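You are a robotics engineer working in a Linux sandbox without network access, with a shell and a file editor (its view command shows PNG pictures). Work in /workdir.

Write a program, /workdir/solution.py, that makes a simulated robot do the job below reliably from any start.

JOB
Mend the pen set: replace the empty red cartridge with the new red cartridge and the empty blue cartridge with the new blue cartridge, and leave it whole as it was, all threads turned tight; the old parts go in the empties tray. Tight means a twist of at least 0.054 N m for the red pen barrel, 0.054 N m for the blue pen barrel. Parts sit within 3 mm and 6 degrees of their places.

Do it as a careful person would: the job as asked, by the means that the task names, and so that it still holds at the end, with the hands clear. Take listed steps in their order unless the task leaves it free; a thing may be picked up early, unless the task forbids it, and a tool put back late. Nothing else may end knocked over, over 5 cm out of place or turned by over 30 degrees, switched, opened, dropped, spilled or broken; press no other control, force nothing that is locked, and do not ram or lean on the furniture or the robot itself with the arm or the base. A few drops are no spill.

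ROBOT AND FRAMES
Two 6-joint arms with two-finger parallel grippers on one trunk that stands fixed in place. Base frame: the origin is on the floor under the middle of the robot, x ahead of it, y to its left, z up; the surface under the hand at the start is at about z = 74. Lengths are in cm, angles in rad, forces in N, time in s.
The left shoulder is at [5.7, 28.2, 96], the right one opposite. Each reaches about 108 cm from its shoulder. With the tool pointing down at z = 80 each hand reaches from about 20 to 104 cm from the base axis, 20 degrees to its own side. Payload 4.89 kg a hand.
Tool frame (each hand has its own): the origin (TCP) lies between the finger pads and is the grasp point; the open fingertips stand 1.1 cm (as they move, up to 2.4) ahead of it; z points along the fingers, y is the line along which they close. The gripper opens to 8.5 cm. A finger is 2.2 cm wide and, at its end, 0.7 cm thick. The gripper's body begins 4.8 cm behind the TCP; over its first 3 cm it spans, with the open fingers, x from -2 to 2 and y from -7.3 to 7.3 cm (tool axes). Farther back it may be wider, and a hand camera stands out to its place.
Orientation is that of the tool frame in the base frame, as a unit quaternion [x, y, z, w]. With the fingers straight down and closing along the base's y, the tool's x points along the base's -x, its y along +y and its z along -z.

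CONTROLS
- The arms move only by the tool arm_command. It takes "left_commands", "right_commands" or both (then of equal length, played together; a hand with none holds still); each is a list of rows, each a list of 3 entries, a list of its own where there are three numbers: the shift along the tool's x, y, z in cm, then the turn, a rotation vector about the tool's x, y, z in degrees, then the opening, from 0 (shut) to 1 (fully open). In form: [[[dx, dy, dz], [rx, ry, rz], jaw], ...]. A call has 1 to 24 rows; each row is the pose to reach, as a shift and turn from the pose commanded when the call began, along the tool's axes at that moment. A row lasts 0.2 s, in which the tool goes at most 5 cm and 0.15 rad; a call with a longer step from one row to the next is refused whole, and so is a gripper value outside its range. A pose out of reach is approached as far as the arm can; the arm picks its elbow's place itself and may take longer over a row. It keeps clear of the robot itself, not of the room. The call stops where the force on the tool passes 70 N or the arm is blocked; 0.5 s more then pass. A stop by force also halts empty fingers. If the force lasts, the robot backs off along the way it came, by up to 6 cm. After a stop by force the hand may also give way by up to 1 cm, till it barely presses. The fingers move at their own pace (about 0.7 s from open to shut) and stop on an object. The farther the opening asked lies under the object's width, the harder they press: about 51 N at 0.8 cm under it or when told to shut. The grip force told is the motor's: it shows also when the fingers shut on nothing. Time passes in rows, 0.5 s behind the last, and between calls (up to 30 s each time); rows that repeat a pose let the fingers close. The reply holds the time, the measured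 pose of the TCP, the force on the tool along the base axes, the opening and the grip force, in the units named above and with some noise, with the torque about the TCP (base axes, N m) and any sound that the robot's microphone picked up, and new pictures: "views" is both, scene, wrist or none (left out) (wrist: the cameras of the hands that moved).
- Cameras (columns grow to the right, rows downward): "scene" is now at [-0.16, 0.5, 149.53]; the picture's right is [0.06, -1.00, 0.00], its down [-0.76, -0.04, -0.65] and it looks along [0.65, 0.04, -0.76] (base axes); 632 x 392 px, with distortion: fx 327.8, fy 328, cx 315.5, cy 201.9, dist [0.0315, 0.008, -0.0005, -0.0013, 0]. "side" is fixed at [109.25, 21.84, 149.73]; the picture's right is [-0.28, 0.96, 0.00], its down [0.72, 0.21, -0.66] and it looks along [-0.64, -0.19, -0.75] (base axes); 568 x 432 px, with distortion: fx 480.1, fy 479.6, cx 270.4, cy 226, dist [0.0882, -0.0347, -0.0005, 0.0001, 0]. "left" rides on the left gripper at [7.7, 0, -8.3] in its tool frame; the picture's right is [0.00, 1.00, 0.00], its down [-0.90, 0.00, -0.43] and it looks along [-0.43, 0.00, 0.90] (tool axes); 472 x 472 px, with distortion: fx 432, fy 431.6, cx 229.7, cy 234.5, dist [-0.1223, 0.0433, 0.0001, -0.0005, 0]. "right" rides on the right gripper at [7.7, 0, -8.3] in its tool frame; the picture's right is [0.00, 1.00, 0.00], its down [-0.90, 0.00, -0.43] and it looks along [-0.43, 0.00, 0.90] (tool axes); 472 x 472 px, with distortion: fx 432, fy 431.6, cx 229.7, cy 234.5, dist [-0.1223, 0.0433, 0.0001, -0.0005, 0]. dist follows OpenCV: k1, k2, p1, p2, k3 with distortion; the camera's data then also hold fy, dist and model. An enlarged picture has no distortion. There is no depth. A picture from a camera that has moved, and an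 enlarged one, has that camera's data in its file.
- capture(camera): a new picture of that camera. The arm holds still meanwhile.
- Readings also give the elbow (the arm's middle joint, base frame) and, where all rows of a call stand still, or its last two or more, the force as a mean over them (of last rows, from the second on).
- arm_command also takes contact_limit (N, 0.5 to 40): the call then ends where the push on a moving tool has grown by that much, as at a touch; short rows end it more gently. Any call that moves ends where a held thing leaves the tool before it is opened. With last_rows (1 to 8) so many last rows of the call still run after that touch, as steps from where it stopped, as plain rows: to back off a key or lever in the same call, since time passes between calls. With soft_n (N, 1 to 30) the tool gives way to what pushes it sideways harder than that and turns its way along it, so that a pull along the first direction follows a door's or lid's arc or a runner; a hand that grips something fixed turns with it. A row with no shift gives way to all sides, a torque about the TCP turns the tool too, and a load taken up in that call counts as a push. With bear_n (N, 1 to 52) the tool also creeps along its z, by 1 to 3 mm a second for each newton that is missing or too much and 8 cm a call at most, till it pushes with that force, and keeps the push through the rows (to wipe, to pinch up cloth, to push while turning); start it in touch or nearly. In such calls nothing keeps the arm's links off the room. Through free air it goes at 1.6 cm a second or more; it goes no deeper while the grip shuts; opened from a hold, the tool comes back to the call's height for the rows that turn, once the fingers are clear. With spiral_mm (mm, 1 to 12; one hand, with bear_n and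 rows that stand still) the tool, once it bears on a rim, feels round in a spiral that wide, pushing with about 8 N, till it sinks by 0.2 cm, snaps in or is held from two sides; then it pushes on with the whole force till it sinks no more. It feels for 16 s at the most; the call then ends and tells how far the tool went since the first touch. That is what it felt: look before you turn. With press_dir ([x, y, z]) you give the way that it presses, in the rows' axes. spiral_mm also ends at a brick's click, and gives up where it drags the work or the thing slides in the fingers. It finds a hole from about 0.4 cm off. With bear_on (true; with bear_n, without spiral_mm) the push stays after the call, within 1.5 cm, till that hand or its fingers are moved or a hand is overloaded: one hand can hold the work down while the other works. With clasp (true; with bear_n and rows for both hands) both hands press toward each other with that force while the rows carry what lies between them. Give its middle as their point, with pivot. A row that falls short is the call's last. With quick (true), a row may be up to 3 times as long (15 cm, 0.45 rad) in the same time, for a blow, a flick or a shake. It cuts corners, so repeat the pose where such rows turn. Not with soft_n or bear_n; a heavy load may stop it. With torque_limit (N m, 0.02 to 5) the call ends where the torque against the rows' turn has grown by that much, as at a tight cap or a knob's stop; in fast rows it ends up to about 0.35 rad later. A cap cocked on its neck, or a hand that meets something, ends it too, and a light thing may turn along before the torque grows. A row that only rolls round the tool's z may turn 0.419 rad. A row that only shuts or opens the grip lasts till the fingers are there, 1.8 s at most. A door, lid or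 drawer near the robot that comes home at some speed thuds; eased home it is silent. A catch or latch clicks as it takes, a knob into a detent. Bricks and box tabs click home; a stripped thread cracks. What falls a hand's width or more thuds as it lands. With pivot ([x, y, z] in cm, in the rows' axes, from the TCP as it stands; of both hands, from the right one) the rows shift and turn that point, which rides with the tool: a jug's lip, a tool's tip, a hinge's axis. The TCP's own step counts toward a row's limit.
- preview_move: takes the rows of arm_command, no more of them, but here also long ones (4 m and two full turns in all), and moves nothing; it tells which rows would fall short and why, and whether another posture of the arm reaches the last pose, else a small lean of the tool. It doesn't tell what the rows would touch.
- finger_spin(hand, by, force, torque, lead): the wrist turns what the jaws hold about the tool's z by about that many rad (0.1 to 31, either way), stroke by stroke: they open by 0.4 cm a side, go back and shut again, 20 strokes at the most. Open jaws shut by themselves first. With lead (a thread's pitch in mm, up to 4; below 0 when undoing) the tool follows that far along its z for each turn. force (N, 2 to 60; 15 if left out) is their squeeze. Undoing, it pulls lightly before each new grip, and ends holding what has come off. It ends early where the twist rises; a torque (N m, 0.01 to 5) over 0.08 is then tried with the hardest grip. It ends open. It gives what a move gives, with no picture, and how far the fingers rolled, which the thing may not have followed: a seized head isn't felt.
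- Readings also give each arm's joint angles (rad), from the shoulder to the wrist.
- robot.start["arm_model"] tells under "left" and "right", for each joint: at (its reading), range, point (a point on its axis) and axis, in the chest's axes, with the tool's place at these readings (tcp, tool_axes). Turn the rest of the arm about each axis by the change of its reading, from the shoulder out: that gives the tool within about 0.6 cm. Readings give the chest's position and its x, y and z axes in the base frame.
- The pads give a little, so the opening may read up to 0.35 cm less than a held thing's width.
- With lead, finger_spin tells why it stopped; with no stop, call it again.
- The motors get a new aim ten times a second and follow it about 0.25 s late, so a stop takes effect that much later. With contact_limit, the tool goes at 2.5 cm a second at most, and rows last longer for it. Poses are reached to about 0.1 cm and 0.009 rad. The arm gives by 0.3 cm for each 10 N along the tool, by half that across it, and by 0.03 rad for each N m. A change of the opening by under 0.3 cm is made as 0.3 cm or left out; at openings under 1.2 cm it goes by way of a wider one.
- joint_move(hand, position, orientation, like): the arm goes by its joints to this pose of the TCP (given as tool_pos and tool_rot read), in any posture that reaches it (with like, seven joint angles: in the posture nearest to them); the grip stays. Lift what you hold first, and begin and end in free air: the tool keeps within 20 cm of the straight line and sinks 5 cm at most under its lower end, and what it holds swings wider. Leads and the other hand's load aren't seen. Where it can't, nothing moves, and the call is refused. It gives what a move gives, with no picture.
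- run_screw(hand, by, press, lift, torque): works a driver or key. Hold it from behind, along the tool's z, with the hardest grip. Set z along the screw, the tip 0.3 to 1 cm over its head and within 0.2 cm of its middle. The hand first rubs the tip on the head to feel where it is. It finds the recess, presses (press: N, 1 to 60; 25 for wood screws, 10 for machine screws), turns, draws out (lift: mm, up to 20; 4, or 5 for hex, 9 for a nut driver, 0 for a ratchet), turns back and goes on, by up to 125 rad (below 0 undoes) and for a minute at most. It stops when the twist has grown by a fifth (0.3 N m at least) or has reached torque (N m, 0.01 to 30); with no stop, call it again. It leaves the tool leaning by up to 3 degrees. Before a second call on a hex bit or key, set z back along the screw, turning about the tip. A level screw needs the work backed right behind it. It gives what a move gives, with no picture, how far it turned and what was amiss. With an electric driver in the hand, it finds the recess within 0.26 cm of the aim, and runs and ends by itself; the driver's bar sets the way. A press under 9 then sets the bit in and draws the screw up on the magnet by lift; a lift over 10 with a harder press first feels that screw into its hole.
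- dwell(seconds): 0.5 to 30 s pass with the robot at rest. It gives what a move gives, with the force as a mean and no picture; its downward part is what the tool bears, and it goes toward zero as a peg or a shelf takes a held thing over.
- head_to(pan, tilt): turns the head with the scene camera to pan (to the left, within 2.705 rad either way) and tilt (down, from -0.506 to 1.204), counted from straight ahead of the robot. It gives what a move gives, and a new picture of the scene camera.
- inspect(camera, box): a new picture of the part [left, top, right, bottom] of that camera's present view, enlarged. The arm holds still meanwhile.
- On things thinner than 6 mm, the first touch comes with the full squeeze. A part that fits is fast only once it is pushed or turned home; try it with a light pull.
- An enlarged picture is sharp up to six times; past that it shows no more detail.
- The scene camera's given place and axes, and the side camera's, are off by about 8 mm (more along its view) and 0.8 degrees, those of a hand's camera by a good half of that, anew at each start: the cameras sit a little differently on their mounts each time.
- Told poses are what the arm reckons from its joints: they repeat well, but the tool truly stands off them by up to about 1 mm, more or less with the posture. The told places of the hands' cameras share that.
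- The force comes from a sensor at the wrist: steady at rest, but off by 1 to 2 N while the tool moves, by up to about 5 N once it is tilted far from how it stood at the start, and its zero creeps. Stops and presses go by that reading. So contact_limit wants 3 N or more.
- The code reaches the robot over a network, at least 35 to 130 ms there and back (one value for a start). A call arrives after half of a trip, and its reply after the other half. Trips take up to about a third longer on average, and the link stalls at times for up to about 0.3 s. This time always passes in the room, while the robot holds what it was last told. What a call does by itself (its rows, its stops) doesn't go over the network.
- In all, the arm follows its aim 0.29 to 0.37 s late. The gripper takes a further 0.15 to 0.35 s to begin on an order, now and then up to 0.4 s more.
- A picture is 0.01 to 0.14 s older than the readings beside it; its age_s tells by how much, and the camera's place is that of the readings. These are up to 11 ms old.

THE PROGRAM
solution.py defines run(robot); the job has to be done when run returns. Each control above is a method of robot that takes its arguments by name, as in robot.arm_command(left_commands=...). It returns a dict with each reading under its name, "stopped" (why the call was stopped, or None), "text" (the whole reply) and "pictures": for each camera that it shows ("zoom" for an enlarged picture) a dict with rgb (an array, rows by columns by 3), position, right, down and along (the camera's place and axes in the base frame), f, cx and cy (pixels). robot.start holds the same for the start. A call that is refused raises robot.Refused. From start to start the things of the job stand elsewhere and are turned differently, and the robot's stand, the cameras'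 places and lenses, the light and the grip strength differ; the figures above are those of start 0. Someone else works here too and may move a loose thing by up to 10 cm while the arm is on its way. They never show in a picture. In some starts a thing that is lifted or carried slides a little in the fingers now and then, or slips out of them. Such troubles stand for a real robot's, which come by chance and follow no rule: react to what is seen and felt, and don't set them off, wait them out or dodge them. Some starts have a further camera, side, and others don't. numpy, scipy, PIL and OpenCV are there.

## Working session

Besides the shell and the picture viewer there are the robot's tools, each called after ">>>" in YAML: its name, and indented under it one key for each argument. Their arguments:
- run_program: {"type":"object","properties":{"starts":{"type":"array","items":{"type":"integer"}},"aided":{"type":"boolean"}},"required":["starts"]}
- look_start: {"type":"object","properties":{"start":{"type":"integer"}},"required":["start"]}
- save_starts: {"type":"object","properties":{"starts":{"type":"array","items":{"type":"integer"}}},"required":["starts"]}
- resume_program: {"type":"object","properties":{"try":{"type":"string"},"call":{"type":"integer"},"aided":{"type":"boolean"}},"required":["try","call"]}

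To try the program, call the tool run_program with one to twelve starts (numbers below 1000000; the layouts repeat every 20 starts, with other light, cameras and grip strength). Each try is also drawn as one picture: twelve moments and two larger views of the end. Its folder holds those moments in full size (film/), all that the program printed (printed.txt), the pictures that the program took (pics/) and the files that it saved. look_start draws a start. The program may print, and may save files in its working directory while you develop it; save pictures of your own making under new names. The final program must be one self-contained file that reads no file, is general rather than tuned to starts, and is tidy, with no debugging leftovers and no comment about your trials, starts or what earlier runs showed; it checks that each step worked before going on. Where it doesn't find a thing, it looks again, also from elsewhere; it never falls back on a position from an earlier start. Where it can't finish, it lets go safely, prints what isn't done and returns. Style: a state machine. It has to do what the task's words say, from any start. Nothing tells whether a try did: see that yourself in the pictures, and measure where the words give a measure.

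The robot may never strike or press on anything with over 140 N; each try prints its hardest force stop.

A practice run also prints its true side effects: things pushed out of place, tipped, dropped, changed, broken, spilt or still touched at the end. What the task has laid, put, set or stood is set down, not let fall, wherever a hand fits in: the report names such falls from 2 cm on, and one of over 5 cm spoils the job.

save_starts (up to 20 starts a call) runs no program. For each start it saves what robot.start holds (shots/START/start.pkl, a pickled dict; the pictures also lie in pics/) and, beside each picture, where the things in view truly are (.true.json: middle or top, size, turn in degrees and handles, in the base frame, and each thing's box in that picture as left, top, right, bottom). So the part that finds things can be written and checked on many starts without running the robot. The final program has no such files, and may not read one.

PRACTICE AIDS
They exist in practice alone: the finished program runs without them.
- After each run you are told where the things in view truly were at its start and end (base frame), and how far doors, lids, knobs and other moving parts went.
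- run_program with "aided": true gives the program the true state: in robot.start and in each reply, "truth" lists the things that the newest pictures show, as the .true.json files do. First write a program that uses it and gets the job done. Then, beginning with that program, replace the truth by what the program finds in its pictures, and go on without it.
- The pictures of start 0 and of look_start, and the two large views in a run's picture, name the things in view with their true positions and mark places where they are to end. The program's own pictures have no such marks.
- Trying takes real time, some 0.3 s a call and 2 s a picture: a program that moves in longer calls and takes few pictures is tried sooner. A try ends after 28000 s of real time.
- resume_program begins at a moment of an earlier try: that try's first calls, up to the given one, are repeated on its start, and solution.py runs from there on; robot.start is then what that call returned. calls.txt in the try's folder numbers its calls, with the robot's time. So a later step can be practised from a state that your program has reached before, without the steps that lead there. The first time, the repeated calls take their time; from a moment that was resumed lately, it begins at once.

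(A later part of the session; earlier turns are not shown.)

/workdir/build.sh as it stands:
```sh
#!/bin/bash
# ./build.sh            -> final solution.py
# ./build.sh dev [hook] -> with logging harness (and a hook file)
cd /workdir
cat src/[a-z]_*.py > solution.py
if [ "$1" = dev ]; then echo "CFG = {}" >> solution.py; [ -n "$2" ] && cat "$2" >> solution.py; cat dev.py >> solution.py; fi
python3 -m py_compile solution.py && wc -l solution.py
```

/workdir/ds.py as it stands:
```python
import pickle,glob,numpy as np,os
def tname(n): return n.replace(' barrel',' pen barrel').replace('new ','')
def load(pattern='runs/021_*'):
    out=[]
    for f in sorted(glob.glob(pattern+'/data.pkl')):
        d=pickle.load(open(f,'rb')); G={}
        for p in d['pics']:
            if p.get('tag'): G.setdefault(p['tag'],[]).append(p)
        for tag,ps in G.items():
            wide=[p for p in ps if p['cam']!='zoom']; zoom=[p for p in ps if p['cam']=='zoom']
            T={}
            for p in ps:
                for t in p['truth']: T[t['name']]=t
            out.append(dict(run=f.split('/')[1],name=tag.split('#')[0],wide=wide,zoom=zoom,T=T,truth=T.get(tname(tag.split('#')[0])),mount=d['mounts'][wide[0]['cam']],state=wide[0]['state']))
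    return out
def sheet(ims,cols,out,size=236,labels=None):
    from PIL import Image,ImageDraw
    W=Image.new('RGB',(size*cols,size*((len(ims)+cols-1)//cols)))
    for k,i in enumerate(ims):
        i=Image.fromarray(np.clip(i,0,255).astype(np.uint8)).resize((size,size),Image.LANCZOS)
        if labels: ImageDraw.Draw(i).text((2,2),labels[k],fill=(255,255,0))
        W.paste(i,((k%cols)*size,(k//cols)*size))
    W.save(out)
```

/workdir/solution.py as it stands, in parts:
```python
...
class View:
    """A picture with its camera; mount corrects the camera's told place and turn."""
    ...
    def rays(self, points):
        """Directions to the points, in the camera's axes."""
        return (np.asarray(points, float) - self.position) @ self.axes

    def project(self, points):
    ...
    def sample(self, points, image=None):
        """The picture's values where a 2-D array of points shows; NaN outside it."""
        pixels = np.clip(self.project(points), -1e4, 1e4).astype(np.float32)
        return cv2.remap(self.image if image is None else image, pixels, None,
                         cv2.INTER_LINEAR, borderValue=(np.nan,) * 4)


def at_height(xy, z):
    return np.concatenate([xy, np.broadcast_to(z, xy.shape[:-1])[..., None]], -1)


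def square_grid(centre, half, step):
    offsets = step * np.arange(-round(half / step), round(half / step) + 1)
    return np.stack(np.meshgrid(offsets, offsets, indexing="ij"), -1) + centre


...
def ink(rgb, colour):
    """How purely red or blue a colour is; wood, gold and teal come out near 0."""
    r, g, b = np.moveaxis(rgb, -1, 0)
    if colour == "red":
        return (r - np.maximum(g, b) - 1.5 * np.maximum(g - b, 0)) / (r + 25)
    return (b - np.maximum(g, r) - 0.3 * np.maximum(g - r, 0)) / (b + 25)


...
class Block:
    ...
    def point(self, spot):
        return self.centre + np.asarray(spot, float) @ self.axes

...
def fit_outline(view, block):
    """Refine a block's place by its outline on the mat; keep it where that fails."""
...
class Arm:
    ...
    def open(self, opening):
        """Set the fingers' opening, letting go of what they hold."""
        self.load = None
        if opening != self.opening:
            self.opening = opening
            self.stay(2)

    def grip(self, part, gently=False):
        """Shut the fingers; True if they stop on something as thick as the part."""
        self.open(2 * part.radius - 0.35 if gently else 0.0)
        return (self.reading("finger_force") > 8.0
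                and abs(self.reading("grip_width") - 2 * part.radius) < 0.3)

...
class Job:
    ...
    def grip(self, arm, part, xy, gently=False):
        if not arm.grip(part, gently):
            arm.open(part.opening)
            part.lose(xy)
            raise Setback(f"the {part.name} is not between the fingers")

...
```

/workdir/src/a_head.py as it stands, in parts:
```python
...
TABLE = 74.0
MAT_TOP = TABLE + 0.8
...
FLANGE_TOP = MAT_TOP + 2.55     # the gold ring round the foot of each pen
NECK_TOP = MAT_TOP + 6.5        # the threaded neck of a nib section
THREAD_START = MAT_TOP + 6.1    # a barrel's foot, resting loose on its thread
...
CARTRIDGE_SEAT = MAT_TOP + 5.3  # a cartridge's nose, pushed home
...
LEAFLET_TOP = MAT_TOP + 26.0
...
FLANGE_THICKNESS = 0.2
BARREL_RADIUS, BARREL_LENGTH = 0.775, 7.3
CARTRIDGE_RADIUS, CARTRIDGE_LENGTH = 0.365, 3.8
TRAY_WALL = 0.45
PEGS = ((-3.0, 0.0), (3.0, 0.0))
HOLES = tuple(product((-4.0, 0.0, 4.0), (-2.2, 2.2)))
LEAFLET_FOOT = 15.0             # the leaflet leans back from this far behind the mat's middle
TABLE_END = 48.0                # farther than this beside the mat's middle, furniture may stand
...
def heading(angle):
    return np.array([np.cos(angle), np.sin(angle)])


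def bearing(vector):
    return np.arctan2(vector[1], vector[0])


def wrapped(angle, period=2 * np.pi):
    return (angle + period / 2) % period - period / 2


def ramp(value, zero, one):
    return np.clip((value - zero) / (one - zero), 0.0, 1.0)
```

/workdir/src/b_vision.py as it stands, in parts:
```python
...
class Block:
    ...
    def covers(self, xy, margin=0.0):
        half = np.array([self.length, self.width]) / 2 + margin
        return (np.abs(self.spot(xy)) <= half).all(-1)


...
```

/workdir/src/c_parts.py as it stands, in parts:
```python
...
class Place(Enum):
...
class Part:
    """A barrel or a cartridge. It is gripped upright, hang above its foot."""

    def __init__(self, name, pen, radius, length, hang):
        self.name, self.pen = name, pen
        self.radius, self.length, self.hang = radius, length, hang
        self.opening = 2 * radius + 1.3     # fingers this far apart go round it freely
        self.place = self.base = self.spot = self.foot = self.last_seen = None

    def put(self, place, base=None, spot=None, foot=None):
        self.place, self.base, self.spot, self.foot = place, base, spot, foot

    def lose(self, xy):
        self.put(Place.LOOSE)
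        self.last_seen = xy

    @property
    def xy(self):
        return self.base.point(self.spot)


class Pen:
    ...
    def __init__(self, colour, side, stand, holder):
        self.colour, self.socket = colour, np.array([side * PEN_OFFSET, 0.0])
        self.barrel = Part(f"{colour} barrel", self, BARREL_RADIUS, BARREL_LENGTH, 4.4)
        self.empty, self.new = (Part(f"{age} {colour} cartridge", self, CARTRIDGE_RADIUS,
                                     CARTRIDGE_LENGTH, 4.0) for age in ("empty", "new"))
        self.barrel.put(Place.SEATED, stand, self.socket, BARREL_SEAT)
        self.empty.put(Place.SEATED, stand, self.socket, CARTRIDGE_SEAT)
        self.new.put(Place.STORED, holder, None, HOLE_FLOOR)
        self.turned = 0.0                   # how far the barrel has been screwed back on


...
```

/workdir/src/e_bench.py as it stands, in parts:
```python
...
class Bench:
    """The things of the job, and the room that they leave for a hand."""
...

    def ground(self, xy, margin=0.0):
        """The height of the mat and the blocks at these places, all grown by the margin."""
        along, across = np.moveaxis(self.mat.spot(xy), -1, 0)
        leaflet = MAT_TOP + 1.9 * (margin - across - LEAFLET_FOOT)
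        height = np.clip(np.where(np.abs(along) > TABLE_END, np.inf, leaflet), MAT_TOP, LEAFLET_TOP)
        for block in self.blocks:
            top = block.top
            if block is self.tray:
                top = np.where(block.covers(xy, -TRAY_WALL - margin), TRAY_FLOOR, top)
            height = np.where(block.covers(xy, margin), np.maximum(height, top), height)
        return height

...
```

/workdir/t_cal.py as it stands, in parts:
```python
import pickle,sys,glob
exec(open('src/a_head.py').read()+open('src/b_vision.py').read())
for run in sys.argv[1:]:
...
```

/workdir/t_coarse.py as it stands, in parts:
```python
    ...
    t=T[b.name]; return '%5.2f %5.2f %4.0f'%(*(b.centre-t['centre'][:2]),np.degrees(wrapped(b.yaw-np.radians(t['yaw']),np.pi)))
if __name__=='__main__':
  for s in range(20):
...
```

```bash
cd /workdir && python3 - <<'E'
def sub(path, old, new):
    s=open(path).read()
    assert s.count(old)==1, (path, old, s.count(old))
    open(path,'w').write(s.replace(old,new))
A='src/a_head.py'
sub(A,'''BARREL_RADIUS, BARREL_LENGTH = 0.775, 7.3
CARTRIDGE_RADIUS, CARTRIDGE_LENGTH = 0.365, 3.8
''','''CARTRIDGE_RADIUS, CARTRIDGE_LENGTH = 0.365, 3.8
CARTRIDGE_PROFILE = ((0.0, 0.35, 0.75, CARTRIDGE_LENGTH), (0.26, 0.26, 0.365, 0.365))
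BARREL_PROFILE = ((0.0, 4.0, 6.3, 7.25), (0.775, 0.775, 0.69, 0.45))
''')
sub(A,'''def ramp(''','''def unit(vectors):
    return vectors / (np.linalg.norm(vectors, axis=-1, keepdims=True) + 1e-9)


def ramp(''')
C='src/c_parts.py'
sub(C,'''    """A barrel or a cartridge. It is gripped upright, hang above its foot."""

    def __init__(self, name, pen, radius, length, hang):
        self.name, self.pen = name, pen
        self.radius, self.length, self.hang = radius, length, hang
        self.opening = 2 * radius + 1.3     # fingers this far apart go round it freely
''','''    """A barrel or a cartridge. Counted from its foot, profile gives distances and the radii
    there, coloured the stretch that has the ink's colour, and hang the TCP in an upright grip."""

    def __init__(self, name, pen, profile, coloured, hang):
        self.name, self.pen = name, pen
        self.profile, self.coloured, self.hang = profile, coloured, hang
        self.length, self.radius = map(max, profile)
        self.opening = 2 * self.radius + 1.3    # fingers this far apart go round it freely
''')
sub(C,'''        self.barrel = Part(f"{colour} barrel", self, BARREL_RADIUS, BARREL_LENGTH, 4.4)
        self.empty, self.new = (Part(f"{age} {colour} cartridge", self, CARTRIDGE_RADIUS,
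                                     CARTRIDGE_LENGTH, 4.0) for age in ("empty", "new"))
''','''        self.barrel = Part(f"{colour} barrel", self, BARREL_PROFILE, (0.5, 7.1), 4.4)
        self.empty = Part(f"empty {colour} cartridge", self, CARTRIDGE_PROFILE, (1.1, 1.3), 4.0)
        self.new = Part(f"new {colour} cartridge", self, CARTRIDGE_PROFILE, (0.1, 3.7), 4.0)
''')
s=open(C).read()
s=s.rstrip('\n')+'''


def ink_map(view, colour, known):
    """Where a picture has the colour, outside the known (place, radius, foot, top) things."""
    shown = ramp(ink(view.image, colour), 0.05, 0.4).astype(np.float32)
    for xy, radius, foot, top in known:
        ends = at_height(np.array([xy, xy]), np.array([foot, top]))
        width = 2 * (radius + 0.25) * view.focal[0] / max(view.rays(ends[1])[2], 1.0)
        pixels = np.clip(view.project(ends), -1e4, 1e4).astype(int).tolist()
        cv2.line(shown, *pixels, 0.0, int(width) + 1)
    return shown


def resemblance(view, inks, part, middles, axes, slack):
    """How well a picture shows the part with each of these middles and axes: by the contrast
    within slack across its outline, and by having the ink's colour only where it should."""
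    sight = unit(middles - view.position)
    across = unit(np.cross(axes, sight))
    front = np.cross(axes, across)
    rim = front * np.sign(np.sum(axes * sight, 1, keepdims=True))
    frame = np.stack([axes, across, np.cross(sight, across), rim, front], 1)

    def spots(rows):
        return middles[:, None] + (np.array(rows) - (part.length / 2, 0, 0, 0, 0)) @ frame

    def radius(station):
        return np.interp(station, *part.profile)

    outline = [((s, side * radius(s), 0, 0, 0), (0, side, 0, 0, 0))
               for s, side in product(part.length * np.linspace(0.04, 0.96, 10), (1, -1))]
    outline += [((s, radius(s) * np.sin(a), 0, way * radius(s) * np.cos(a), 0),
                 (0, 0.5 * np.sin(a), way, 0, 0))
                for (s, way), a in product(((0.0, -1), (part.length, 1)), (-0.6, 0.0, 0.6))]
    edge, normal = np.swapaxes(outline, 0, 1)
    inner, outer = spots(edge - slack * normal), spots(edge + slack * normal)
    within, without = view.sample(inner), view.sample(outer)
    contrast = np.linalg.norm(within - without, axis=-1) / (0.15 * (within + without).mean(-1) + 15)
    body = spots([(s, radius(s) * np.sin(a), 0, 0, radius(s) * np.cos(a))
                  for s, a in product(np.linspace(*part.coloured, 5), (-0.5, 0.5))])
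    plain = np.abs(edge[:, 0] - np.clip(edge[:, 0], *part.coloured)) > 0.6
    stray = view.sample(np.concatenate([outer, inner[:, plain]], 1), inks)
    return (np.nan_to_num(np.tanh(contrast)).mean(1) + np.nan_to_num(view.sample(body, inks)).mean(1)
            - np.nan_to_num(stray).mean(1))


def find_part(views, part, known, around, reach, upright):
    """The foot and top of a part that lies, leans or stands within reach of a place, and how
    well they fit. Guesses start from where the views agree on its colour and from the upright
    feet that are given; the best are varied ever more finely."""
    rng = np.random.default_rng(0)
    maps = [ink_map(view, part.pen.colour, known) for view in views]
    step = reach / 60
    columns = square_grid(around, reach, step).reshape(-1, 1, 2)
    heights = np.arange(TABLE, NECK_TOP + part.length, 0.3)
    cells = at_height(np.repeat(columns, len(heights), 1), heights)
    agreed = sum(np.sqrt(np.nan_to_num(view.sample(cells, cv2.blur(inks, (3, 3)))).clip(0))
                 for view, inks in zip(views, maps)).ravel()
    best = np.argsort(-agreed)[:1500]
    seeds = cells.reshape(-1, 3)[rng.choice(best, 8000, p=unit_sum(np.exp(3 * agreed[best])))]
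    axes = unit(rng.normal(size=seeds.shape) * (1.0, 1.0, 0.6))
    middles = seeds + (part.length / 2 - rng.uniform(*part.coloured, (len(seeds), 1))) * axes
    middles = np.vstack([middles, upright + (0.0, 0.0, part.length / 2)])
    axes = np.vstack([axes, np.tile([0.0, 0.0, 1.0], (len(upright), 1))])
    for slack in np.geomspace(0.7 * part.radius, 0.06, 12):
        fit = np.mean([resemblance(view, inks, part, middles, axes, slack)
                       for view, inks in zip(views, maps)], 0)
        fit[middles[:, 2] - np.abs(axes[:, 2]) * part.length / 2 < TABLE - 0.2] = 0.0
        best = np.argsort(-fit)[:60]
        ends = middles[best[0]] + np.outer([-0.5, 0.5], axes[best[0]]) * part.length
        score = fit[best[0]]
        middles, axes = (np.repeat(values[best], 25, 0) for values in (middles, axes))
        nudges = slack * rng.random((len(axes), 1)) * rng.normal(size=(3, *axes.shape))
        middles = middles + 0.7 * nudges[0] + 1.5 * nudges[2, :, :1] * axes
        axes = unit(axes + 1.5 * nudges[1] / part.length) * rng.choice([1, 1, -1], (len(axes), 1))
    return ends, score


def unit_sum(w):
    return w / w.sum()


'''
open(C,'w').write(s)
B='src/e_bench.py'
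sub(B,'''    def ground(self, xy, margin=0.0):
        """The height of the mat and the blocks at these places, all grown by the margin."""
''','''    def alike(self, part):
        """(place, radius, foot, top) of what else has a part's colour."""
        pen = part.pen
        return [(self.stand.point(pen.socket), 0.9, FLANGE_TOP + 1.0, NECK_TOP)] + [
            (other.xy, other.radius, other.foot, other.foot + other.length)
            for other in (pen.barrel, pen.new) if other.spot is not None]

    def footholds(self, part, around, reach):
        """Where a part might have its foot if it stands upright."""
        xy = square_grid(around, min(reach, 7.0), 0.5 * part.radius).reshape(-1, 2)
        seat = THREAD_START if part is part.pen.barrel else CARTRIDGE_SEAT
        return np.vstack([at_height(xy, self.ground(xy)), np.r_[self.stand.point(part.pen.socket), seat]])

    def ground(self, xy, margin=0.0):
        """The height of the mat and the blocks at these places, all grown by the margin."""
''')
sub(B,'''        leaflet = MAT_TOP + 1.9 * (margin - across - LEAFLET_FOOT)
        height = np.clip(np.where(np.abs(along) > TABLE_END, np.inf, leaflet), MAT_TOP, LEAFLET_TOP)
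        for block in self.blocks:
''','''        leaflet = TABLE + 1.9 * (margin - across - LEAFLET_FOOT)
        height = np.clip(np.where(np.abs(along) > TABLE_END, np.inf, leaflet), TABLE, LEAFLET_TOP)
        for block in (self.mat, *self.blocks):
''')
E
./build.sh && cat > t_find.py <<'E'
import sys,time,cv2
from ds import *
import solution as S
from solution import *
from multiprocessing import Pool
def bench_of(d):
    b=Bench(); B={k.name:k for k in (b.mat,)+b.blocks}
    for n,(c,y) in d['state']['blocks'].items(): B[n].centre,B[n].yaw=c,y
    for p in b.parts:
        pl,base,spot,foot,ls=d['state']['parts'][p.name]; p.put(Place[pl],B.get(base),spot,foot); p.last_seen=ls
    return b,next(p for p in b.parts if p.name==d['name'])
def draw(v,part,ends,col):
    im=v.image.astype(np.uint8).copy(); a=unit(ends[1]-ends[0]); ac=unit(np.cross(a,ends.mean(0)-v.position))
    s,r=map(np.array,part.profile)
    P=np.vstack([ends[0]+s[:,None]*a+r[:,None]*ac,(ends[0]+s[:,None]*a-r[:,None]*ac)[::-1]])
    cv2.polylines(im,[np.round(v.project(P)*16).astype(np.int32)],True,col,1,cv2.LINE_AA,4)
    cv2.circle(im,tuple(v.project(ends[0]).astype(int).tolist()),4,col,-1)
    return im
def one(i):
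    d=D[i]; b,part=bench_of(d); t=d['truth']; t0=time.time()
    W=[View(p['pic'],d['mount']) for p in d['wide'][:4]]; Z=[View(p['pic'],d['mount']) for p in d['zoom'][:4]]
    for v in W:
        for k in b.blocks: fit_outline(v,k)
    e,s=find_part(W,part,b.alike(part),part.last_seen,15.0,b.footholds(part,part.last_seen,15.0)); t1=time.time()-t0
    tilt=lambda e:np.degrees(np.arccos(unit(e[1]-e[0])[2])); yaw=lambda e:np.degrees(bearing(e[1]-e[0]))
    txt='%2d %-7s %-10s t%3d | wide %.2f err %4.2f tilt %3.0f'%(i,d['run'][4:].replace('start','s'),d['name'][:10],t['tilt'],s,np.linalg.norm(e.mean(0)-t['centre']),tilt(e))
    im=draw(W[1],part,e,(255,255,0))
    if len(Z)>=3:
        c=np.array(t['centre'][:2])+0.3
        e2,s2=find_part(Z,part,b.alike(part),c,5.0,b.footholds(part,c,2.0))
        txt+=' | zoom %.2f err %s tilt %3.0f dyaw %4.0f flip %d'%(s2,np.round(e2.mean(0)-t['centre'],1),tilt(e2),np.degrees(wrapped(np.radians(yaw(e2)-t['yaw']),np.pi)),(e2[1]-e2[0])@(e[1]-e[0])<0)
        im=draw(Z[1],part,e2,(255,255,0))
    return txt+' %.1fs'%t1,im
D=load(os.environ.get('PAT','runs/021_*'))
if __name__=='__main__':
    idx=[i for i,d in enumerate(D) if d['truth'] and (len(sys.argv)<2 or sys.argv[1] in d['name'] or str(i) in sys.argv[1:])]
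    cv2.setNumThreads(1)
    with Pool(os.cpu_count()) as p: R=p.map(one,idx)
    for t,_ in R: print(t)
    sheet([im for _,im in R],min(8,len(R)),'v/m.png',236 if len(R)>8 else 472,[str(i) for i in idx])
E
nproc; time OMP_NUM_THREADS=1 python3 t_find.py
```

```text
1320 solution.py
2
 0 s10     new red ca t 90 | wide 1.88 err 0.11 tilt  90 | zoom 2.00 err [-0.1 -0.1 -0. ] tilt  89 dyaw   90 flip 0 1.2s
 1 s10     new blue c t 10 | wide 0.99 err 0.90 tilt   8 | zoom 1.04 err [ 0.1 -0.1  1. ] tilt   8 dyaw  -89 flip 0 1.1s
 2 s10     red barrel t 93 | wide 1.02 err 4.98 tilt  38 | zoom 1.01 err [1.5 2.4 2.3] tilt  35 dyaw   10 flip 0 1.0s
 3 s10     blue barre t 82 | wide 1.67 err 0.10 tilt  81 | zoom 1.86 err [-0.1 -0.1  0. ] tilt  80 dyaw  -82 flip 0 1.0s
 4 s10     empty red  t  0 | wide 1.44 err 7.61 tilt  63 | zoom 1.68 err [-0.  -0.   0.1] tilt   2 dyaw   28 flip 0 1.3s
 5 s10     empty blue t 90 | wide 1.54 err 0.11 tilt  91 | zoom 1.68 err [-0.1 -0.1  0.1] tilt  93 dyaw   90 flip 0 1.3s
 6 s11     new red ca t 90 | wide 1.91 err 0.12 tilt  92 | zoom 1.99 err [-0.1  0.1  0.1] tilt  93 dyaw   90 flip 0 1.1s
 7 s11     new blue c t 90 | wide 1.52 err 0.13 tilt  88 | zoom 1.89 err [0.  0.1 0.1] tilt  90 dyaw   89 flip 0 1.1s
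 8 s11     blue barre t  0 | wide 1.30 err 0.54 tilt   0 | zoom 1.41 err [-0.1  0.1  0.2] tilt   0 dyaw   75 flip 0 1.1s
 9 s11     empty red  t 90 | wide 1.60 err 0.16 tilt 102 | zoom 1.74 err [-0.1  0.  -0.1] tilt  97 dyaw  -89 flip 0 1.2s
10 s11     empty blue t 90 | wide 1.22 err 13.60 tilt  79 | zoom 1.52 err [-0.2  0.2  0.1] tilt  90 dyaw   89 flip 1 1.2s
11 s12     new red ca t 90 | wide 1.87 err 0.19 tilt  89 | zoom 1.99 err [-0.1  0.2  0.1] tilt  89 dyaw   89 flip 0 1.0s
12 s13     new red ca t 90 | wide 1.92 err 0.17 tilt  89 | zoom 1.95 err [ 0.1 -0.1  0.1] tilt  89 dyaw  -90 flip 0 1.0s
13 s13     new blue c t  4 | wide 1.04 err 1.02 tilt   3 | zoom 1.04 err [ 0.1 -0.2  1.1] tilt 178 dyaw   67 flip 1 1.0s
14 s13     red barrel t 96 | wide 1.67 err 0.13 tilt  97 | zoom 1.85 err [ 0.   0.  -0.1] tilt  96 dyaw   70 flip 0 1.0s
15 s13     blue barre t  0 | wide 1.21 err 0.23 tilt   1 | zoom 1.19 err [ 0.1 -0.2  0.1] tilt   1 dyaw  -69 flip 0 1.0s
16 s13     empty red  t 90 | wide 1.52 err 0.12 tilt  94 | zoom 1.80 err [0.  0.1 0.1] tilt  91 dyaw  -90 flip 0 1.2s
17 s13     empty blue t 90 | wide 1.12 err 4.39 tilt 105 | zoom 0.96 err [-1.9 -0.8  2. ] tilt 129 dyaw   43 flip 1 1.2s
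18 s14     new red ca t 34 | wide 1.35 err 0.20 tilt  33 | zoom 1.39 err [-0.1  0.2  0. ] tilt  33 dyaw  -47 flip 0 1.1s
19 s15     new red ca t 90 | wide 1.70 err 0.10 tilt  89 | zoom 1.87 err [ 0.1  0.1 -0. ] tilt  91 dyaw  -89 flip 0 1.1s
20 s15     new blue c t 90 | wide 1.34 err 0.20 tilt  90 | zoom 1.86 err [ 0.2 -0.1  0.1] tilt  89 dyaw   90 flip 0 1.1s
21 s15     red barrel t  0 | wide 1.54 err 0.21 tilt   0 | zoom 1.61 err [-0.   0.   0.1] tilt   0 dyaw  -72 flip 0 0.9s
22 s15     blue barre t 93 | wide 1.62 err 0.11 tilt  95 | zoom 1.84 err [0. 0. 0.] tilt  94 dyaw   86 flip 0 1.0s
23 s15     empty red  t 90 | wide 1.75 err 0.11 tilt  98 | zoom 1.96 err [ 0.1 -0.   0.1] tilt  88 dyaw  -89 flip 0 1.2s
24 s15     empty blue t  0 | wide 1.30 err 8.69 tilt  51 | zoom 1.21 err [-0.   0.   0.1] tilt   1 dyaw   33 flip 0 1.3s
25 s19     new red ca t 90 | wide 1.80 err 0.06 tilt  89 | zoom 1.90 err [-0. -0. -0.] tilt  87 dyaw  -89 flip 0 1.1s
26 s19     new blue c t 30 | wide 1.19 err 0.05 tilt  29 | zoom 1.37 err [ 0.  -0.   0.1] tilt  29 dyaw    8 flip 0 1.1s
27 s19     red barrel t 90 | wide 1.85 err 0.03 tilt  91 | zoom 1.94 err [0.1 0.  0.1] tilt  91 dyaw   90 flip 0 1.0s
28 s19     blue barre t106 | wide 1.80 err 0.06 tilt 107 | zoom 1.93 err [ 0. -0.  0.] tilt 107 dyaw  -37 flip 0 1.0s
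29 s19     empty red  t 90 | wide 1.42 err 8.30 tilt  63 | zoom 1.77 err [-0.1 -0.1  0. ] tilt  94 dyaw  -89 flip 1 1.3s
30 s19     empty blue t 90 | wide 1.34 err 11.39 tilt 108 | zoom 1.45 err [-0.  -0.  -0.1] tilt  92 dyaw   90 flip 1 1.3s
31 s2      new red ca t 22 | wide 1.23 err 1.09 tilt 157 | zoom 1.27 err [0.4 0.3 1. ] tilt 157 dyaw  -39 flip 0 1.0s
32 s2      new blue c t 43 | wide 1.54 err 0.12 tilt  41 | zoom 1.61 err [ 0.1 -0.  -0. ] tilt  40 dyaw  -66 flip 0 1.0s
33 s2      red barrel t  0 | wide 1.62 err 0.20 tilt   0 | zoom 1.70 err [-0.   0.1  0.1] tilt   0 dyaw  -33 flip 0 1.0s
34 s2      blue barre t  0 | wide 1.53 err 0.30 tilt   0 | zoom 1.57 err [-0.   0.1  0.5] tilt   0 dyaw   78 flip 0 0.9s
35 s2      empty red  t 90 | wide 1.24 err 17.37 tilt 118 | zoom 1.97 err [0.  0.1 0. ] tilt  94 dyaw  -89 flip 1 1.2s
36 s2      empty blue t 90 | wide 1.26 err 11.78 tilt 104 | zoom 1.41 err [-0.1  0.1 -0.1] tilt  94 dyaw   89 flip 1 1.2s
37 s3      new red ca t 12 | wide 1.00 err 0.81 tilt   7 | zoom 1.03 err [0.3 0.2 0.7] tilt  10 dyaw  -25 flip 0 1.0s
38 s3      red barrel t 92 | wide 1.82 err 0.12 tilt  92 | zoom 1.93 err [ 0.   0.1 -0. ] tilt  91 dyaw   90 flip 0 1.0s
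39 s3      blue barre t 92 | wide 1.30 err 0.29 tilt  90 | zoom 1.56 err [-0.1 -0.1 -0.1] tilt  89 dyaw  -88 flip 0 1.2s
40 s3      empty red  t 90 | wide 1.27 err 14.96 tilt  74 | zoom 1.81 err [-0.   0.1 -0.1] tilt 101 dyaw  -88 flip 1 1.2s
41 s3      empty blue t180 | wide 0.71 err 16.49 tilt 112 | zoom 1.33 err [ 0.   0.2 -0.1] tilt 179 dyaw   63 flip 0 1.2s
42 s4      new red ca t 90 | wide 1.50 err 0.09 tilt  87 | zoom 1.60 err [-0.   0.   0.1] tilt  92 dyaw  -90 flip 0 1.0s
43 s4      new blue c t 90 | wide 1.57 err 0.06 tilt  90 | zoom 1.68 err [-0.1 -0.   0.1] tilt  88 dyaw  -90 flip 0 1.0s
44 s4      red barrel t 73 | wide 1.70 err 0.08 tilt  73 | zoom 1.83 err [ 0.  -0.1  0. ] tilt  73 dyaw  -78 flip 0 0.9s
45 s4      blue barre t 90 | wide 1.71 err 0.08 tilt  91 | zoom 1.86 err [ 0.1 -0.   0. ] tilt  90 dyaw   90 flip 0 0.9s
46 s4      empty red  t 90 | wide 1.49 err 7.43 tilt 112 | zoom 1.98 err [-0.  -0.1  0.1] tilt  94 dyaw   90 flip 0 1.3s
47 s4      empty blue t131 | wide 1.01 err 11.83 tilt 103 | zoom 1.57 err [0.  0.1 0. ] tilt 133 dyaw   17 flip 1 1.3s
48 s5      new red ca t 90 | wide 1.68 err 0.19 tilt  88 | zoom 1.78 err [0.2 0.1 0. ] tilt  92 dyaw   89 flip 0 1.3s
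49 s5      red barrel t147 | wide 1.63 err 0.15 tilt 149 | zoom 1.76 err [ 0.1 -0.1  0.1] tilt 149 dyaw  -69 flip 0 1.0s
50 s5      blue barre t 90 | wide 1.67 err 0.21 tilt  90 | zoom 1.90 err [0.2 0.1 0. ] tilt  90 dyaw   90 flip 0 1.0s
51 s5      empty red  t 90 | wide 1.59 err 0.07 tilt  96 | zoom 1.81 err [0. 0. 0.] tilt  94 dyaw  -89 flip 0 1.2s
52 s5      empty blue t  0 | wide 1.33 err 7.17 tilt  86 | zoom 1.18 err [ 0.1 -0.   0.1] tilt   1 dyaw  -47 flip 0 1.2s
53 s9      new red ca t 90 | wide 1.55 err 0.20 tilt  90 | zoom 1.58 err [0.  0.3 0. ] tilt  90 dyaw   90 flip 0 1.1s
54 s9      new blue c t 90 | wide 1.58 err 0.13 tilt  88 | zoom 1.90 err [0.  0.2 0.1] tilt  89 dyaw   90 flip 0 1.1s
55 s9      red barrel t  0 | wide 1.54 err 0.22 tilt   0 | zoom 1.60 err [-0.1 -0.   0.2] tilt   1 dyaw   68 flip 0 1.0s
56 s9      blue barre t 92 | wide 1.63 err 0.05 tilt  92 | zoom 1.87 err [-0.1  0.   0.1] tilt  92 dyaw  -89 flip 0 1.1s
57 s9      empty red  t 90 | wide 1.29 err 16.30 tilt  58 | zoom 1.99 err [-0.1  0.   0.1] tilt  92 dyaw  -89 flip 1 1.4s
58 s9      empty blue t 90 | wide 1.22 err 0.08 tilt  92 | zoom 1.40 err [-0.1 -0.  -0. ] tilt  94 dyaw  -88 flip 0 1.2s
real	1m3.512s
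user	1m45.351s
sys	0m10.103s
```

```bash
cd /workdir && python3 - <<'E'
C='src/c_parts.py'
s=open(C).read()
s=s[:s.index('def ink_map')]
open(C,'w').write(s)
B='src/e_bench.py'
s=open(B).read()
a=s.index('    def alike'); b=s.index('    def ground')
s=s[:a]+'''    def alike(self, part):
        """(ends, radius) of what else has a part's colour."""
        pen = part.pen
        upright = [(self.stand.point(pen.socket), 0.9, FLANGE_TOP + 1.0, NECK_TOP)] + [
            (other.xy, other.radius, other.foot, other.foot + other.length)
            for other in (pen.barrel, pen.new) if other.spot is not None]
        return [(np.array([np.r_[xy, foot], np.r_[xy, top]]), radius) for xy, radius, foot, top in upright]

'''+s[b:]
open(B,'w').write(s)
open('src/f_find.py','w').write('''# ---------------------------------------------------------------- finding a part that got away

def ink_map(view, colour, known):
    """Where a picture has the colour, outside the known things."""
    shown = ramp(ink(view.image, colour), 0.05, 0.4).astype(np.float32)
    for ends, radius in known:
        width = 2 * (radius + 0.25) * view.focal[0] / max(view.rays(ends)[:, 2].min(), 1.0)
        pixels = np.clip(view.project(ends), -1e4, 1e4).astype(int).tolist()
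        cv2.line(shown, *pixels, 0.0, int(width) + 1)
    return shown


def resemblance(view, inks, part, middles, axes, slack):
    """How well a picture shows the part with each of these middles and axes: by the contrast
    within slack across its outline, and by having the ink's colour only where it should."""
    sight = unit(middles - view.position)
    across = unit(np.cross(axes, sight))
    front = np.cross(axes, across)
    receding = np.sum(axes * sight, 1, keepdims=True)
    frame = np.stack([axes, across, front, front * np.sign(receding), np.cross(sight, across)], 1)

    def spots(rows):
        return middles[:, None] + (np.array(rows) - (part.length / 2, 0, 0, 0, 0)) @ frame

    def inkiness(points):
        return np.nan_to_num(view.sample(points, inks)).mean(1)

    def radius(station):
        return np.interp(station, *part.profile)

    outline = [((s, side * radius(s), 0, 0, 0), (0, side, 0, 0, 0))
               for s, side in product(part.length * np.linspace(0.04, 0.96, 10), (1, -1))]
    outline += [((s, radius(s) * np.sin(a), 0, way * radius(s) * np.cos(a), 0),
                 (0, 0.5 * np.sin(a), 0, 0, way))
                for (s, way), a in product(((0.0, -1), (part.length, 1)), (-0.6, 0.0, 0.6))]
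    edge, normal = np.swapaxes(outline, 0, 1)
    inner, outer = spots(edge - slack * normal), spots(edge + slack * normal)
    within, without = view.sample(inner), view.sample(outer)
    contrast = np.linalg.norm(within - without, axis=-1) / (0.15 * (within + without).mean(-1) + 15)
    side = spots([(s, radius(s) * np.sin(a), radius(s) * np.cos(a), 0, 0)
                  for s, a in product(np.linspace(*part.coloured, 5), (-0.5, 0.5))])
    fit = np.nan_to_num(np.tanh(contrast)).mean(1) + inkiness(side) - inkiness(outer)
    if part is part.pen.empty:
        return fit - 2 * inkiness(inner[:, np.abs(edge[:, 0] - np.mean(part.coloured)) > 0.7])
    cap = spots([(part.length, *(0.5 * radius(part.length) * heading(a)), 0, 0) for a in range(6)])
    return fit + np.clip(-receding[:, 0], 0, 1) * (inkiness(cap) - inkiness(side)) / 2


def first_guesses(views, maps, bench, part, around, reach, rng):
    """Middles and axes: at random through where the views agree on the ink's colour, and
    upright on all the ground nearby and on the part's pen."""
    heights = np.arange(TABLE, NECK_TOP + part.length, 0.3)
    columns = square_grid(around, reach, reach / 60).reshape(-1, 1, 2)
    cells = at_height(np.repeat(columns, len(heights), 1), heights)
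    agreed = sum(np.sqrt(np.nan_to_num(view.sample(cells, cv2.blur(inks, (3, 3)))).clip(0))
                 for view, inks in zip(views, maps)).ravel()
    best = np.argsort(-agreed)[:1500]
    odds = np.exp(3 * agreed[best])
    seeds = cells.reshape(-1, 3)[rng.choice(best, 8000, p=odds / odds.sum())]
    axes = unit(rng.normal(size=seeds.shape) * (1.0, 1.0, 0.6))
    middles = seeds + (part.length / 2 - rng.uniform(*part.coloured, (len(seeds), 1))) * axes
    xy = square_grid(around, reach / 2, 0.5 * part.radius).reshape(-1, 2)
    feet = np.vstack([at_height(xy, bench.ground(xy)),
                      np.r_[bench.stand.point(part.pen.socket), CARTRIDGE_SEAT]])
    up = np.tile([0.0, 0.0, 1.0], (len(feet), 1))
    return np.vstack([middles, feet + part.length / 2 * up]), np.vstack([axes, up])


def at_rest(bench, part, middles, axes):
    """Whether a part so placed would rest on something, and not stand in it."""
    spine = middles[:, None] + part.length * np.linspace(-0.5, 0.5, 5)[:, None] * axes[:, None]
    xy, z = spine[..., :2], spine[..., 2]
    on_pen = (np.linalg.norm(xy - bench.stand.point(part.pen.socket), axis=-1) < 0.6).all(1)
    touching = (z < bench.ground(xy, 0.8, leaflet=False) + part.radius + 0.4).any(1)
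    sunk = (z < bench.ground(xy, -0.8, leaflet=False) - 0.3) & ~bench.holder.covers(xy)
    return on_pen | touching & ~sunk.any(1)


def find_part(views, bench, part, around, reach):
    """The foot and top of a part that lies, leans or stands within reach of a place, and how
    well they fit. The best guesses are varied ever more finely."""
    rng = np.random.default_rng(0)
    maps = [ink_map(view, part.pen.colour, bench.alike(part)) for view in views]
    middles, axes = first_guesses(views, maps, bench, part, around, reach, rng)
    for slack in np.geomspace(0.7 * part.radius, 0.06, 12):
        fit = at_rest(bench, part, middles, axes) * np.mean(
            [resemblance(view, inks, part, middles, axes, slack) for view, inks in zip(views, maps)], 0)
        best = np.argsort(-fit)[:60]
        ends = middles[best[0]] + np.outer([-0.5, 0.5], axes[best[0]]) * part.length
        middles, axes = (np.repeat(values[best], 25, 0) for values in (middles, axes))
        nudges = slack * rng.random((len(axes), 1)) * rng.normal(size=(3, *axes.shape))
        middles = middles + 0.7 * nudges[0] + 1.5 * nudges[2, :, :1] * axes
        axes = unit(axes + 1.5 * nudges[1] / part.length) * rng.choice([1, 1, -1], (len(axes), 1))
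    return ends, fit.max()


''')
s=open(B).read()
old=s[s.index('    def ground'):s.index('        for block in (self.mat, *self.blocks)')]
s=s.replace(old,'''    def ground(self, xy, margin=0.0, leaflet=True):
        """The height of the table and the blocks at these places, all grown by the margin."""
        along, across = np.moveaxis(self.mat.spot(xy), -1, 0)
        slope = leaflet * 1.9 * (margin - across - LEAFLET_FOOT)
        height = np.clip(TABLE + np.where(np.abs(along) > TABLE_END, np.inf, slope), TABLE, LEAFLET_TOP)
''')
open(B,'w').write(s)
E
git --version >/dev/null 2>&1; mv src/f_job.py src/g_job.py; ./build.sh && python3 - <<'E'
s=open('/workdir/t_find.py').read()
s=s.replace("e,s=find_part(W,part,b.alike(part),part.last_seen,15.0,b.footholds(part,part.last_seen,15.0))","extra=[(K[j],0.8 if 'barrel' in o['name'] else 0.4) for j,o in enumerate(D[:i]) if o['run']==d['run'] and j in K and part.pen.colour in o['name']]; al=b.alike; b.alike=lambda p: al(p)+extra\n    e,s=find_part(W,b,part,part.last_seen,15.0)")
s=s.replace("e2,s2=find_part(Z,part,b.alike(part),c,5.0,b.footholds(part,c,2.0))","e2,s2=find_part(Z,b,part,c,5.0); e=e if 1 else e2")
s=s.replace("return txt+' %.1fs'%t1,im","return txt,im,(e2 if len(Z)>=3 else e)")
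s=s.replace("for t,_ in R: print(t)","for t,_,_ in R: print(t)\n    K.update({i:r[2] for i,r in zip(idx,R)}); pickle.dump(K,open(KF,'wb'))").replace("for _,im in R","for _,im,_ in R")
s=s.replace("if __name__","KF='v/known_%s.pkl'%os.environ.get('PAT','runs/021_*')[5:8]; K=pickle.load(open(KF,'rb')) if os.path.exists(KF) else {}\nif __name__")
s=s.replace("""txt+=' | zoom %.2f err %s tilt %3.0f dyaw %4.0f flip %d'%(s2,np.round(e2.mean(0)-t['centre'],1),tilt(e2),np.degrees(wrapped(np.radians(yaw(e2)-t['yaw']),np.pi)),(e2[1]-e2[0])@(e[1]-e[0])<0)""","""txt+=' | zoom %.2f err %.1f,%.1f tilt %3.0f%s'%(s2,np.linalg.norm((e2.mean(0)-t['centre'])[:2]),e2.mean(0)[2]-t['centre'][2],tilt(e2),' FLIP'*int((e2[1]-e2[0])@(e[1]-e[0])<0))""")
open('/workdir/t_find.py','w').write(s)
E
export OMP_NUM_THREADS=1; python3 t_find.py new | awk '$0!~/t 90.*err 0.[012].*err 0.[012],/'; python3 t_find.py barrel | awk '$0!~/t 9..*err 0.[012].*err 0.[012],/'; python3 t_find.py empty
```

```text
1332 solution.py
 1 s10     new blue c t 10 | wide 1.18 err 0.18 tilt  10 | zoom 1.23 err 0.1,0.1 tilt   6
13 s13     new blue c t  4 | wide 1.20 err 0.22 tilt   2 | zoom 1.15 err 0.2,0.1 tilt   2
18 s14     new red ca t 34 | wide 1.56 err 0.21 tilt  32 | zoom 1.61 err 0.2,0.0 tilt  33
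26 s19     new blue c t 30 | wide 1.45 err 0.05 tilt  28 | zoom 1.60 err 0.0,0.1 tilt  29
31 s2      new red ca t 22 | wide 1.35 err 0.23 tilt  19 | zoom 1.41 err 0.2,0.0 tilt  20
32 s2      new blue c t 43 | wide 1.61 err 0.13 tilt  42 | zoom 1.71 err 0.1,-0.0 tilt  40
37 s3      new red ca t 12 | wide 1.19 err 0.19 tilt  14 | zoom 1.19 err 0.2,-0.0 tilt  10
 2 s10     red barrel t 93 | wide 0.91 err 4.13 tilt 145 | zoom 1.02 err 3.0,2.7 tilt 142
 3 s10     blue barre t 82 | wide 1.61 err 0.07 tilt  80 | zoom 1.79 err 0.0,0.0 tilt  81
 8 s11     blue barre t  0 | wide 1.43 err 0.22 tilt   0 | zoom 1.56 err 0.2,0.1 tilt   0
15 s13     blue barre t  0 | wide 1.34 err 0.25 tilt   2 | zoom 1.31 err 0.2,0.1 tilt   2
21 s15     red barrel t  0 | wide 1.56 err 0.18 tilt   0 | zoom 1.67 err 0.0,0.1 tilt   0
28 s19     blue barre t106 | wide 1.79 err 0.06 tilt 108 | zoom 1.92 err 0.0,0.0 tilt 107
33 s2      red barrel t  0 | wide 1.61 err 0.18 tilt   1 | zoom 1.70 err 0.1,0.1 tilt   1
34 s2      blue barre t  0 | wide 1.56 err 0.19 tilt   0 | zoom 1.61 err 0.1,0.1 tilt   0
44 s4      red barrel t 73 | wide 1.68 err 0.07 tilt  73 | zoom 1.81 err 0.1,0.0 tilt  72
49 s5      red barrel t147 | wide 1.63 err 0.15 tilt 149 | zoom 1.76 err 0.1,0.1 tilt 148
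55 s9      red barrel t  0 | wide 1.58 err 0.19 tilt   0 | zoom 1.66 err 0.1,0.2 tilt   0
 4 s10     empty red  t  0 | wide 1.32 err 7.37 tilt 101 | zoom 1.66 err 0.1,0.1 tilt   2 FLIP
 5 s10     empty blue t 90 | wide 1.54 err 0.11 tilt  91 | zoom 1.68 err 0.1,0.1 tilt  92
 9 s11     empty red  t 90 | wide 1.60 err 0.21 tilt  88 | zoom 1.72 err 0.1,0.0 tilt  91
10 s11     empty blue t 90 | wide 1.42 err 0.26 tilt  86 | zoom 1.52 err 0.3,0.1 tilt  90
16 s13     empty red  t 90 | wide 1.52 err 0.10 tilt  92 | zoom 1.79 err 0.1,0.1 tilt  95
17 s13     empty blue t 90 | wide 0.98 err 0.19 tilt  93 | zoom 1.10 err 0.2,0.1 tilt  93
23 s15     empty red  t 90 | wide 1.85 err 0.14 tilt  87 | zoom 1.96 err 0.1,0.0 tilt  88
24 s15     empty blue t  0 | wide 0.87 err 0.07 tilt   1 | zoom 1.21 err 0.1,0.1 tilt   1
29 s19     empty red  t 90 | wide 1.63 err 0.10 tilt  95 | zoom 1.76 err 0.1,0.0 tilt  95
30 s19     empty blue t 90 | wide 1.17 err 5.50 tilt 132 | zoom 1.44 err 0.0,-0.0 tilt  93
35 s2      empty red  t 90 | wide 1.70 err 0.10 tilt  87 | zoom 1.96 err 0.1,0.0 tilt  93
36 s2      empty blue t 90 | wide 1.00 err 0.20 tilt  92 | zoom 1.41 err 0.1,-0.0 tilt  93
40 s3      empty red  t 90 | wide 1.60 err 0.22 tilt  93 | zoom 1.81 err 0.1,-0.1 tilt 102
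41 s3      empty blue t180 | wide 0.90 err 0.24 tilt 179 | zoom 0.79 err 0.4,-0.4 tilt 115
46 s4      empty red  t 90 | wide 1.93 err 0.09 tilt  92 | zoom 1.98 err 0.1,0.1 tilt  94
47 s4      empty blue t131 | wide 1.35 err 0.05 tilt 133 | zoom 1.56 err 0.1,0.0 tilt 133
51 s5      empty red  t 90 | wide 1.60 err 0.10 tilt  90 | zoom 1.80 err 0.1,0.0 tilt  94
52 s5      empty blue t  0 | wide 0.79 err 0.16 tilt   1 | zoom 1.17 err 0.1,0.1 tilt   1
57 s9      empty red  t 90 | wide 1.89 err 0.16 tilt  92 | zoom 1.99 err 0.1,0.1 tilt  92
58 s9      empty blue t 90 | wide 1.23 err 0.07 tilt  92 | zoom 1.39 err 0.1,-0.0 tilt  91
```

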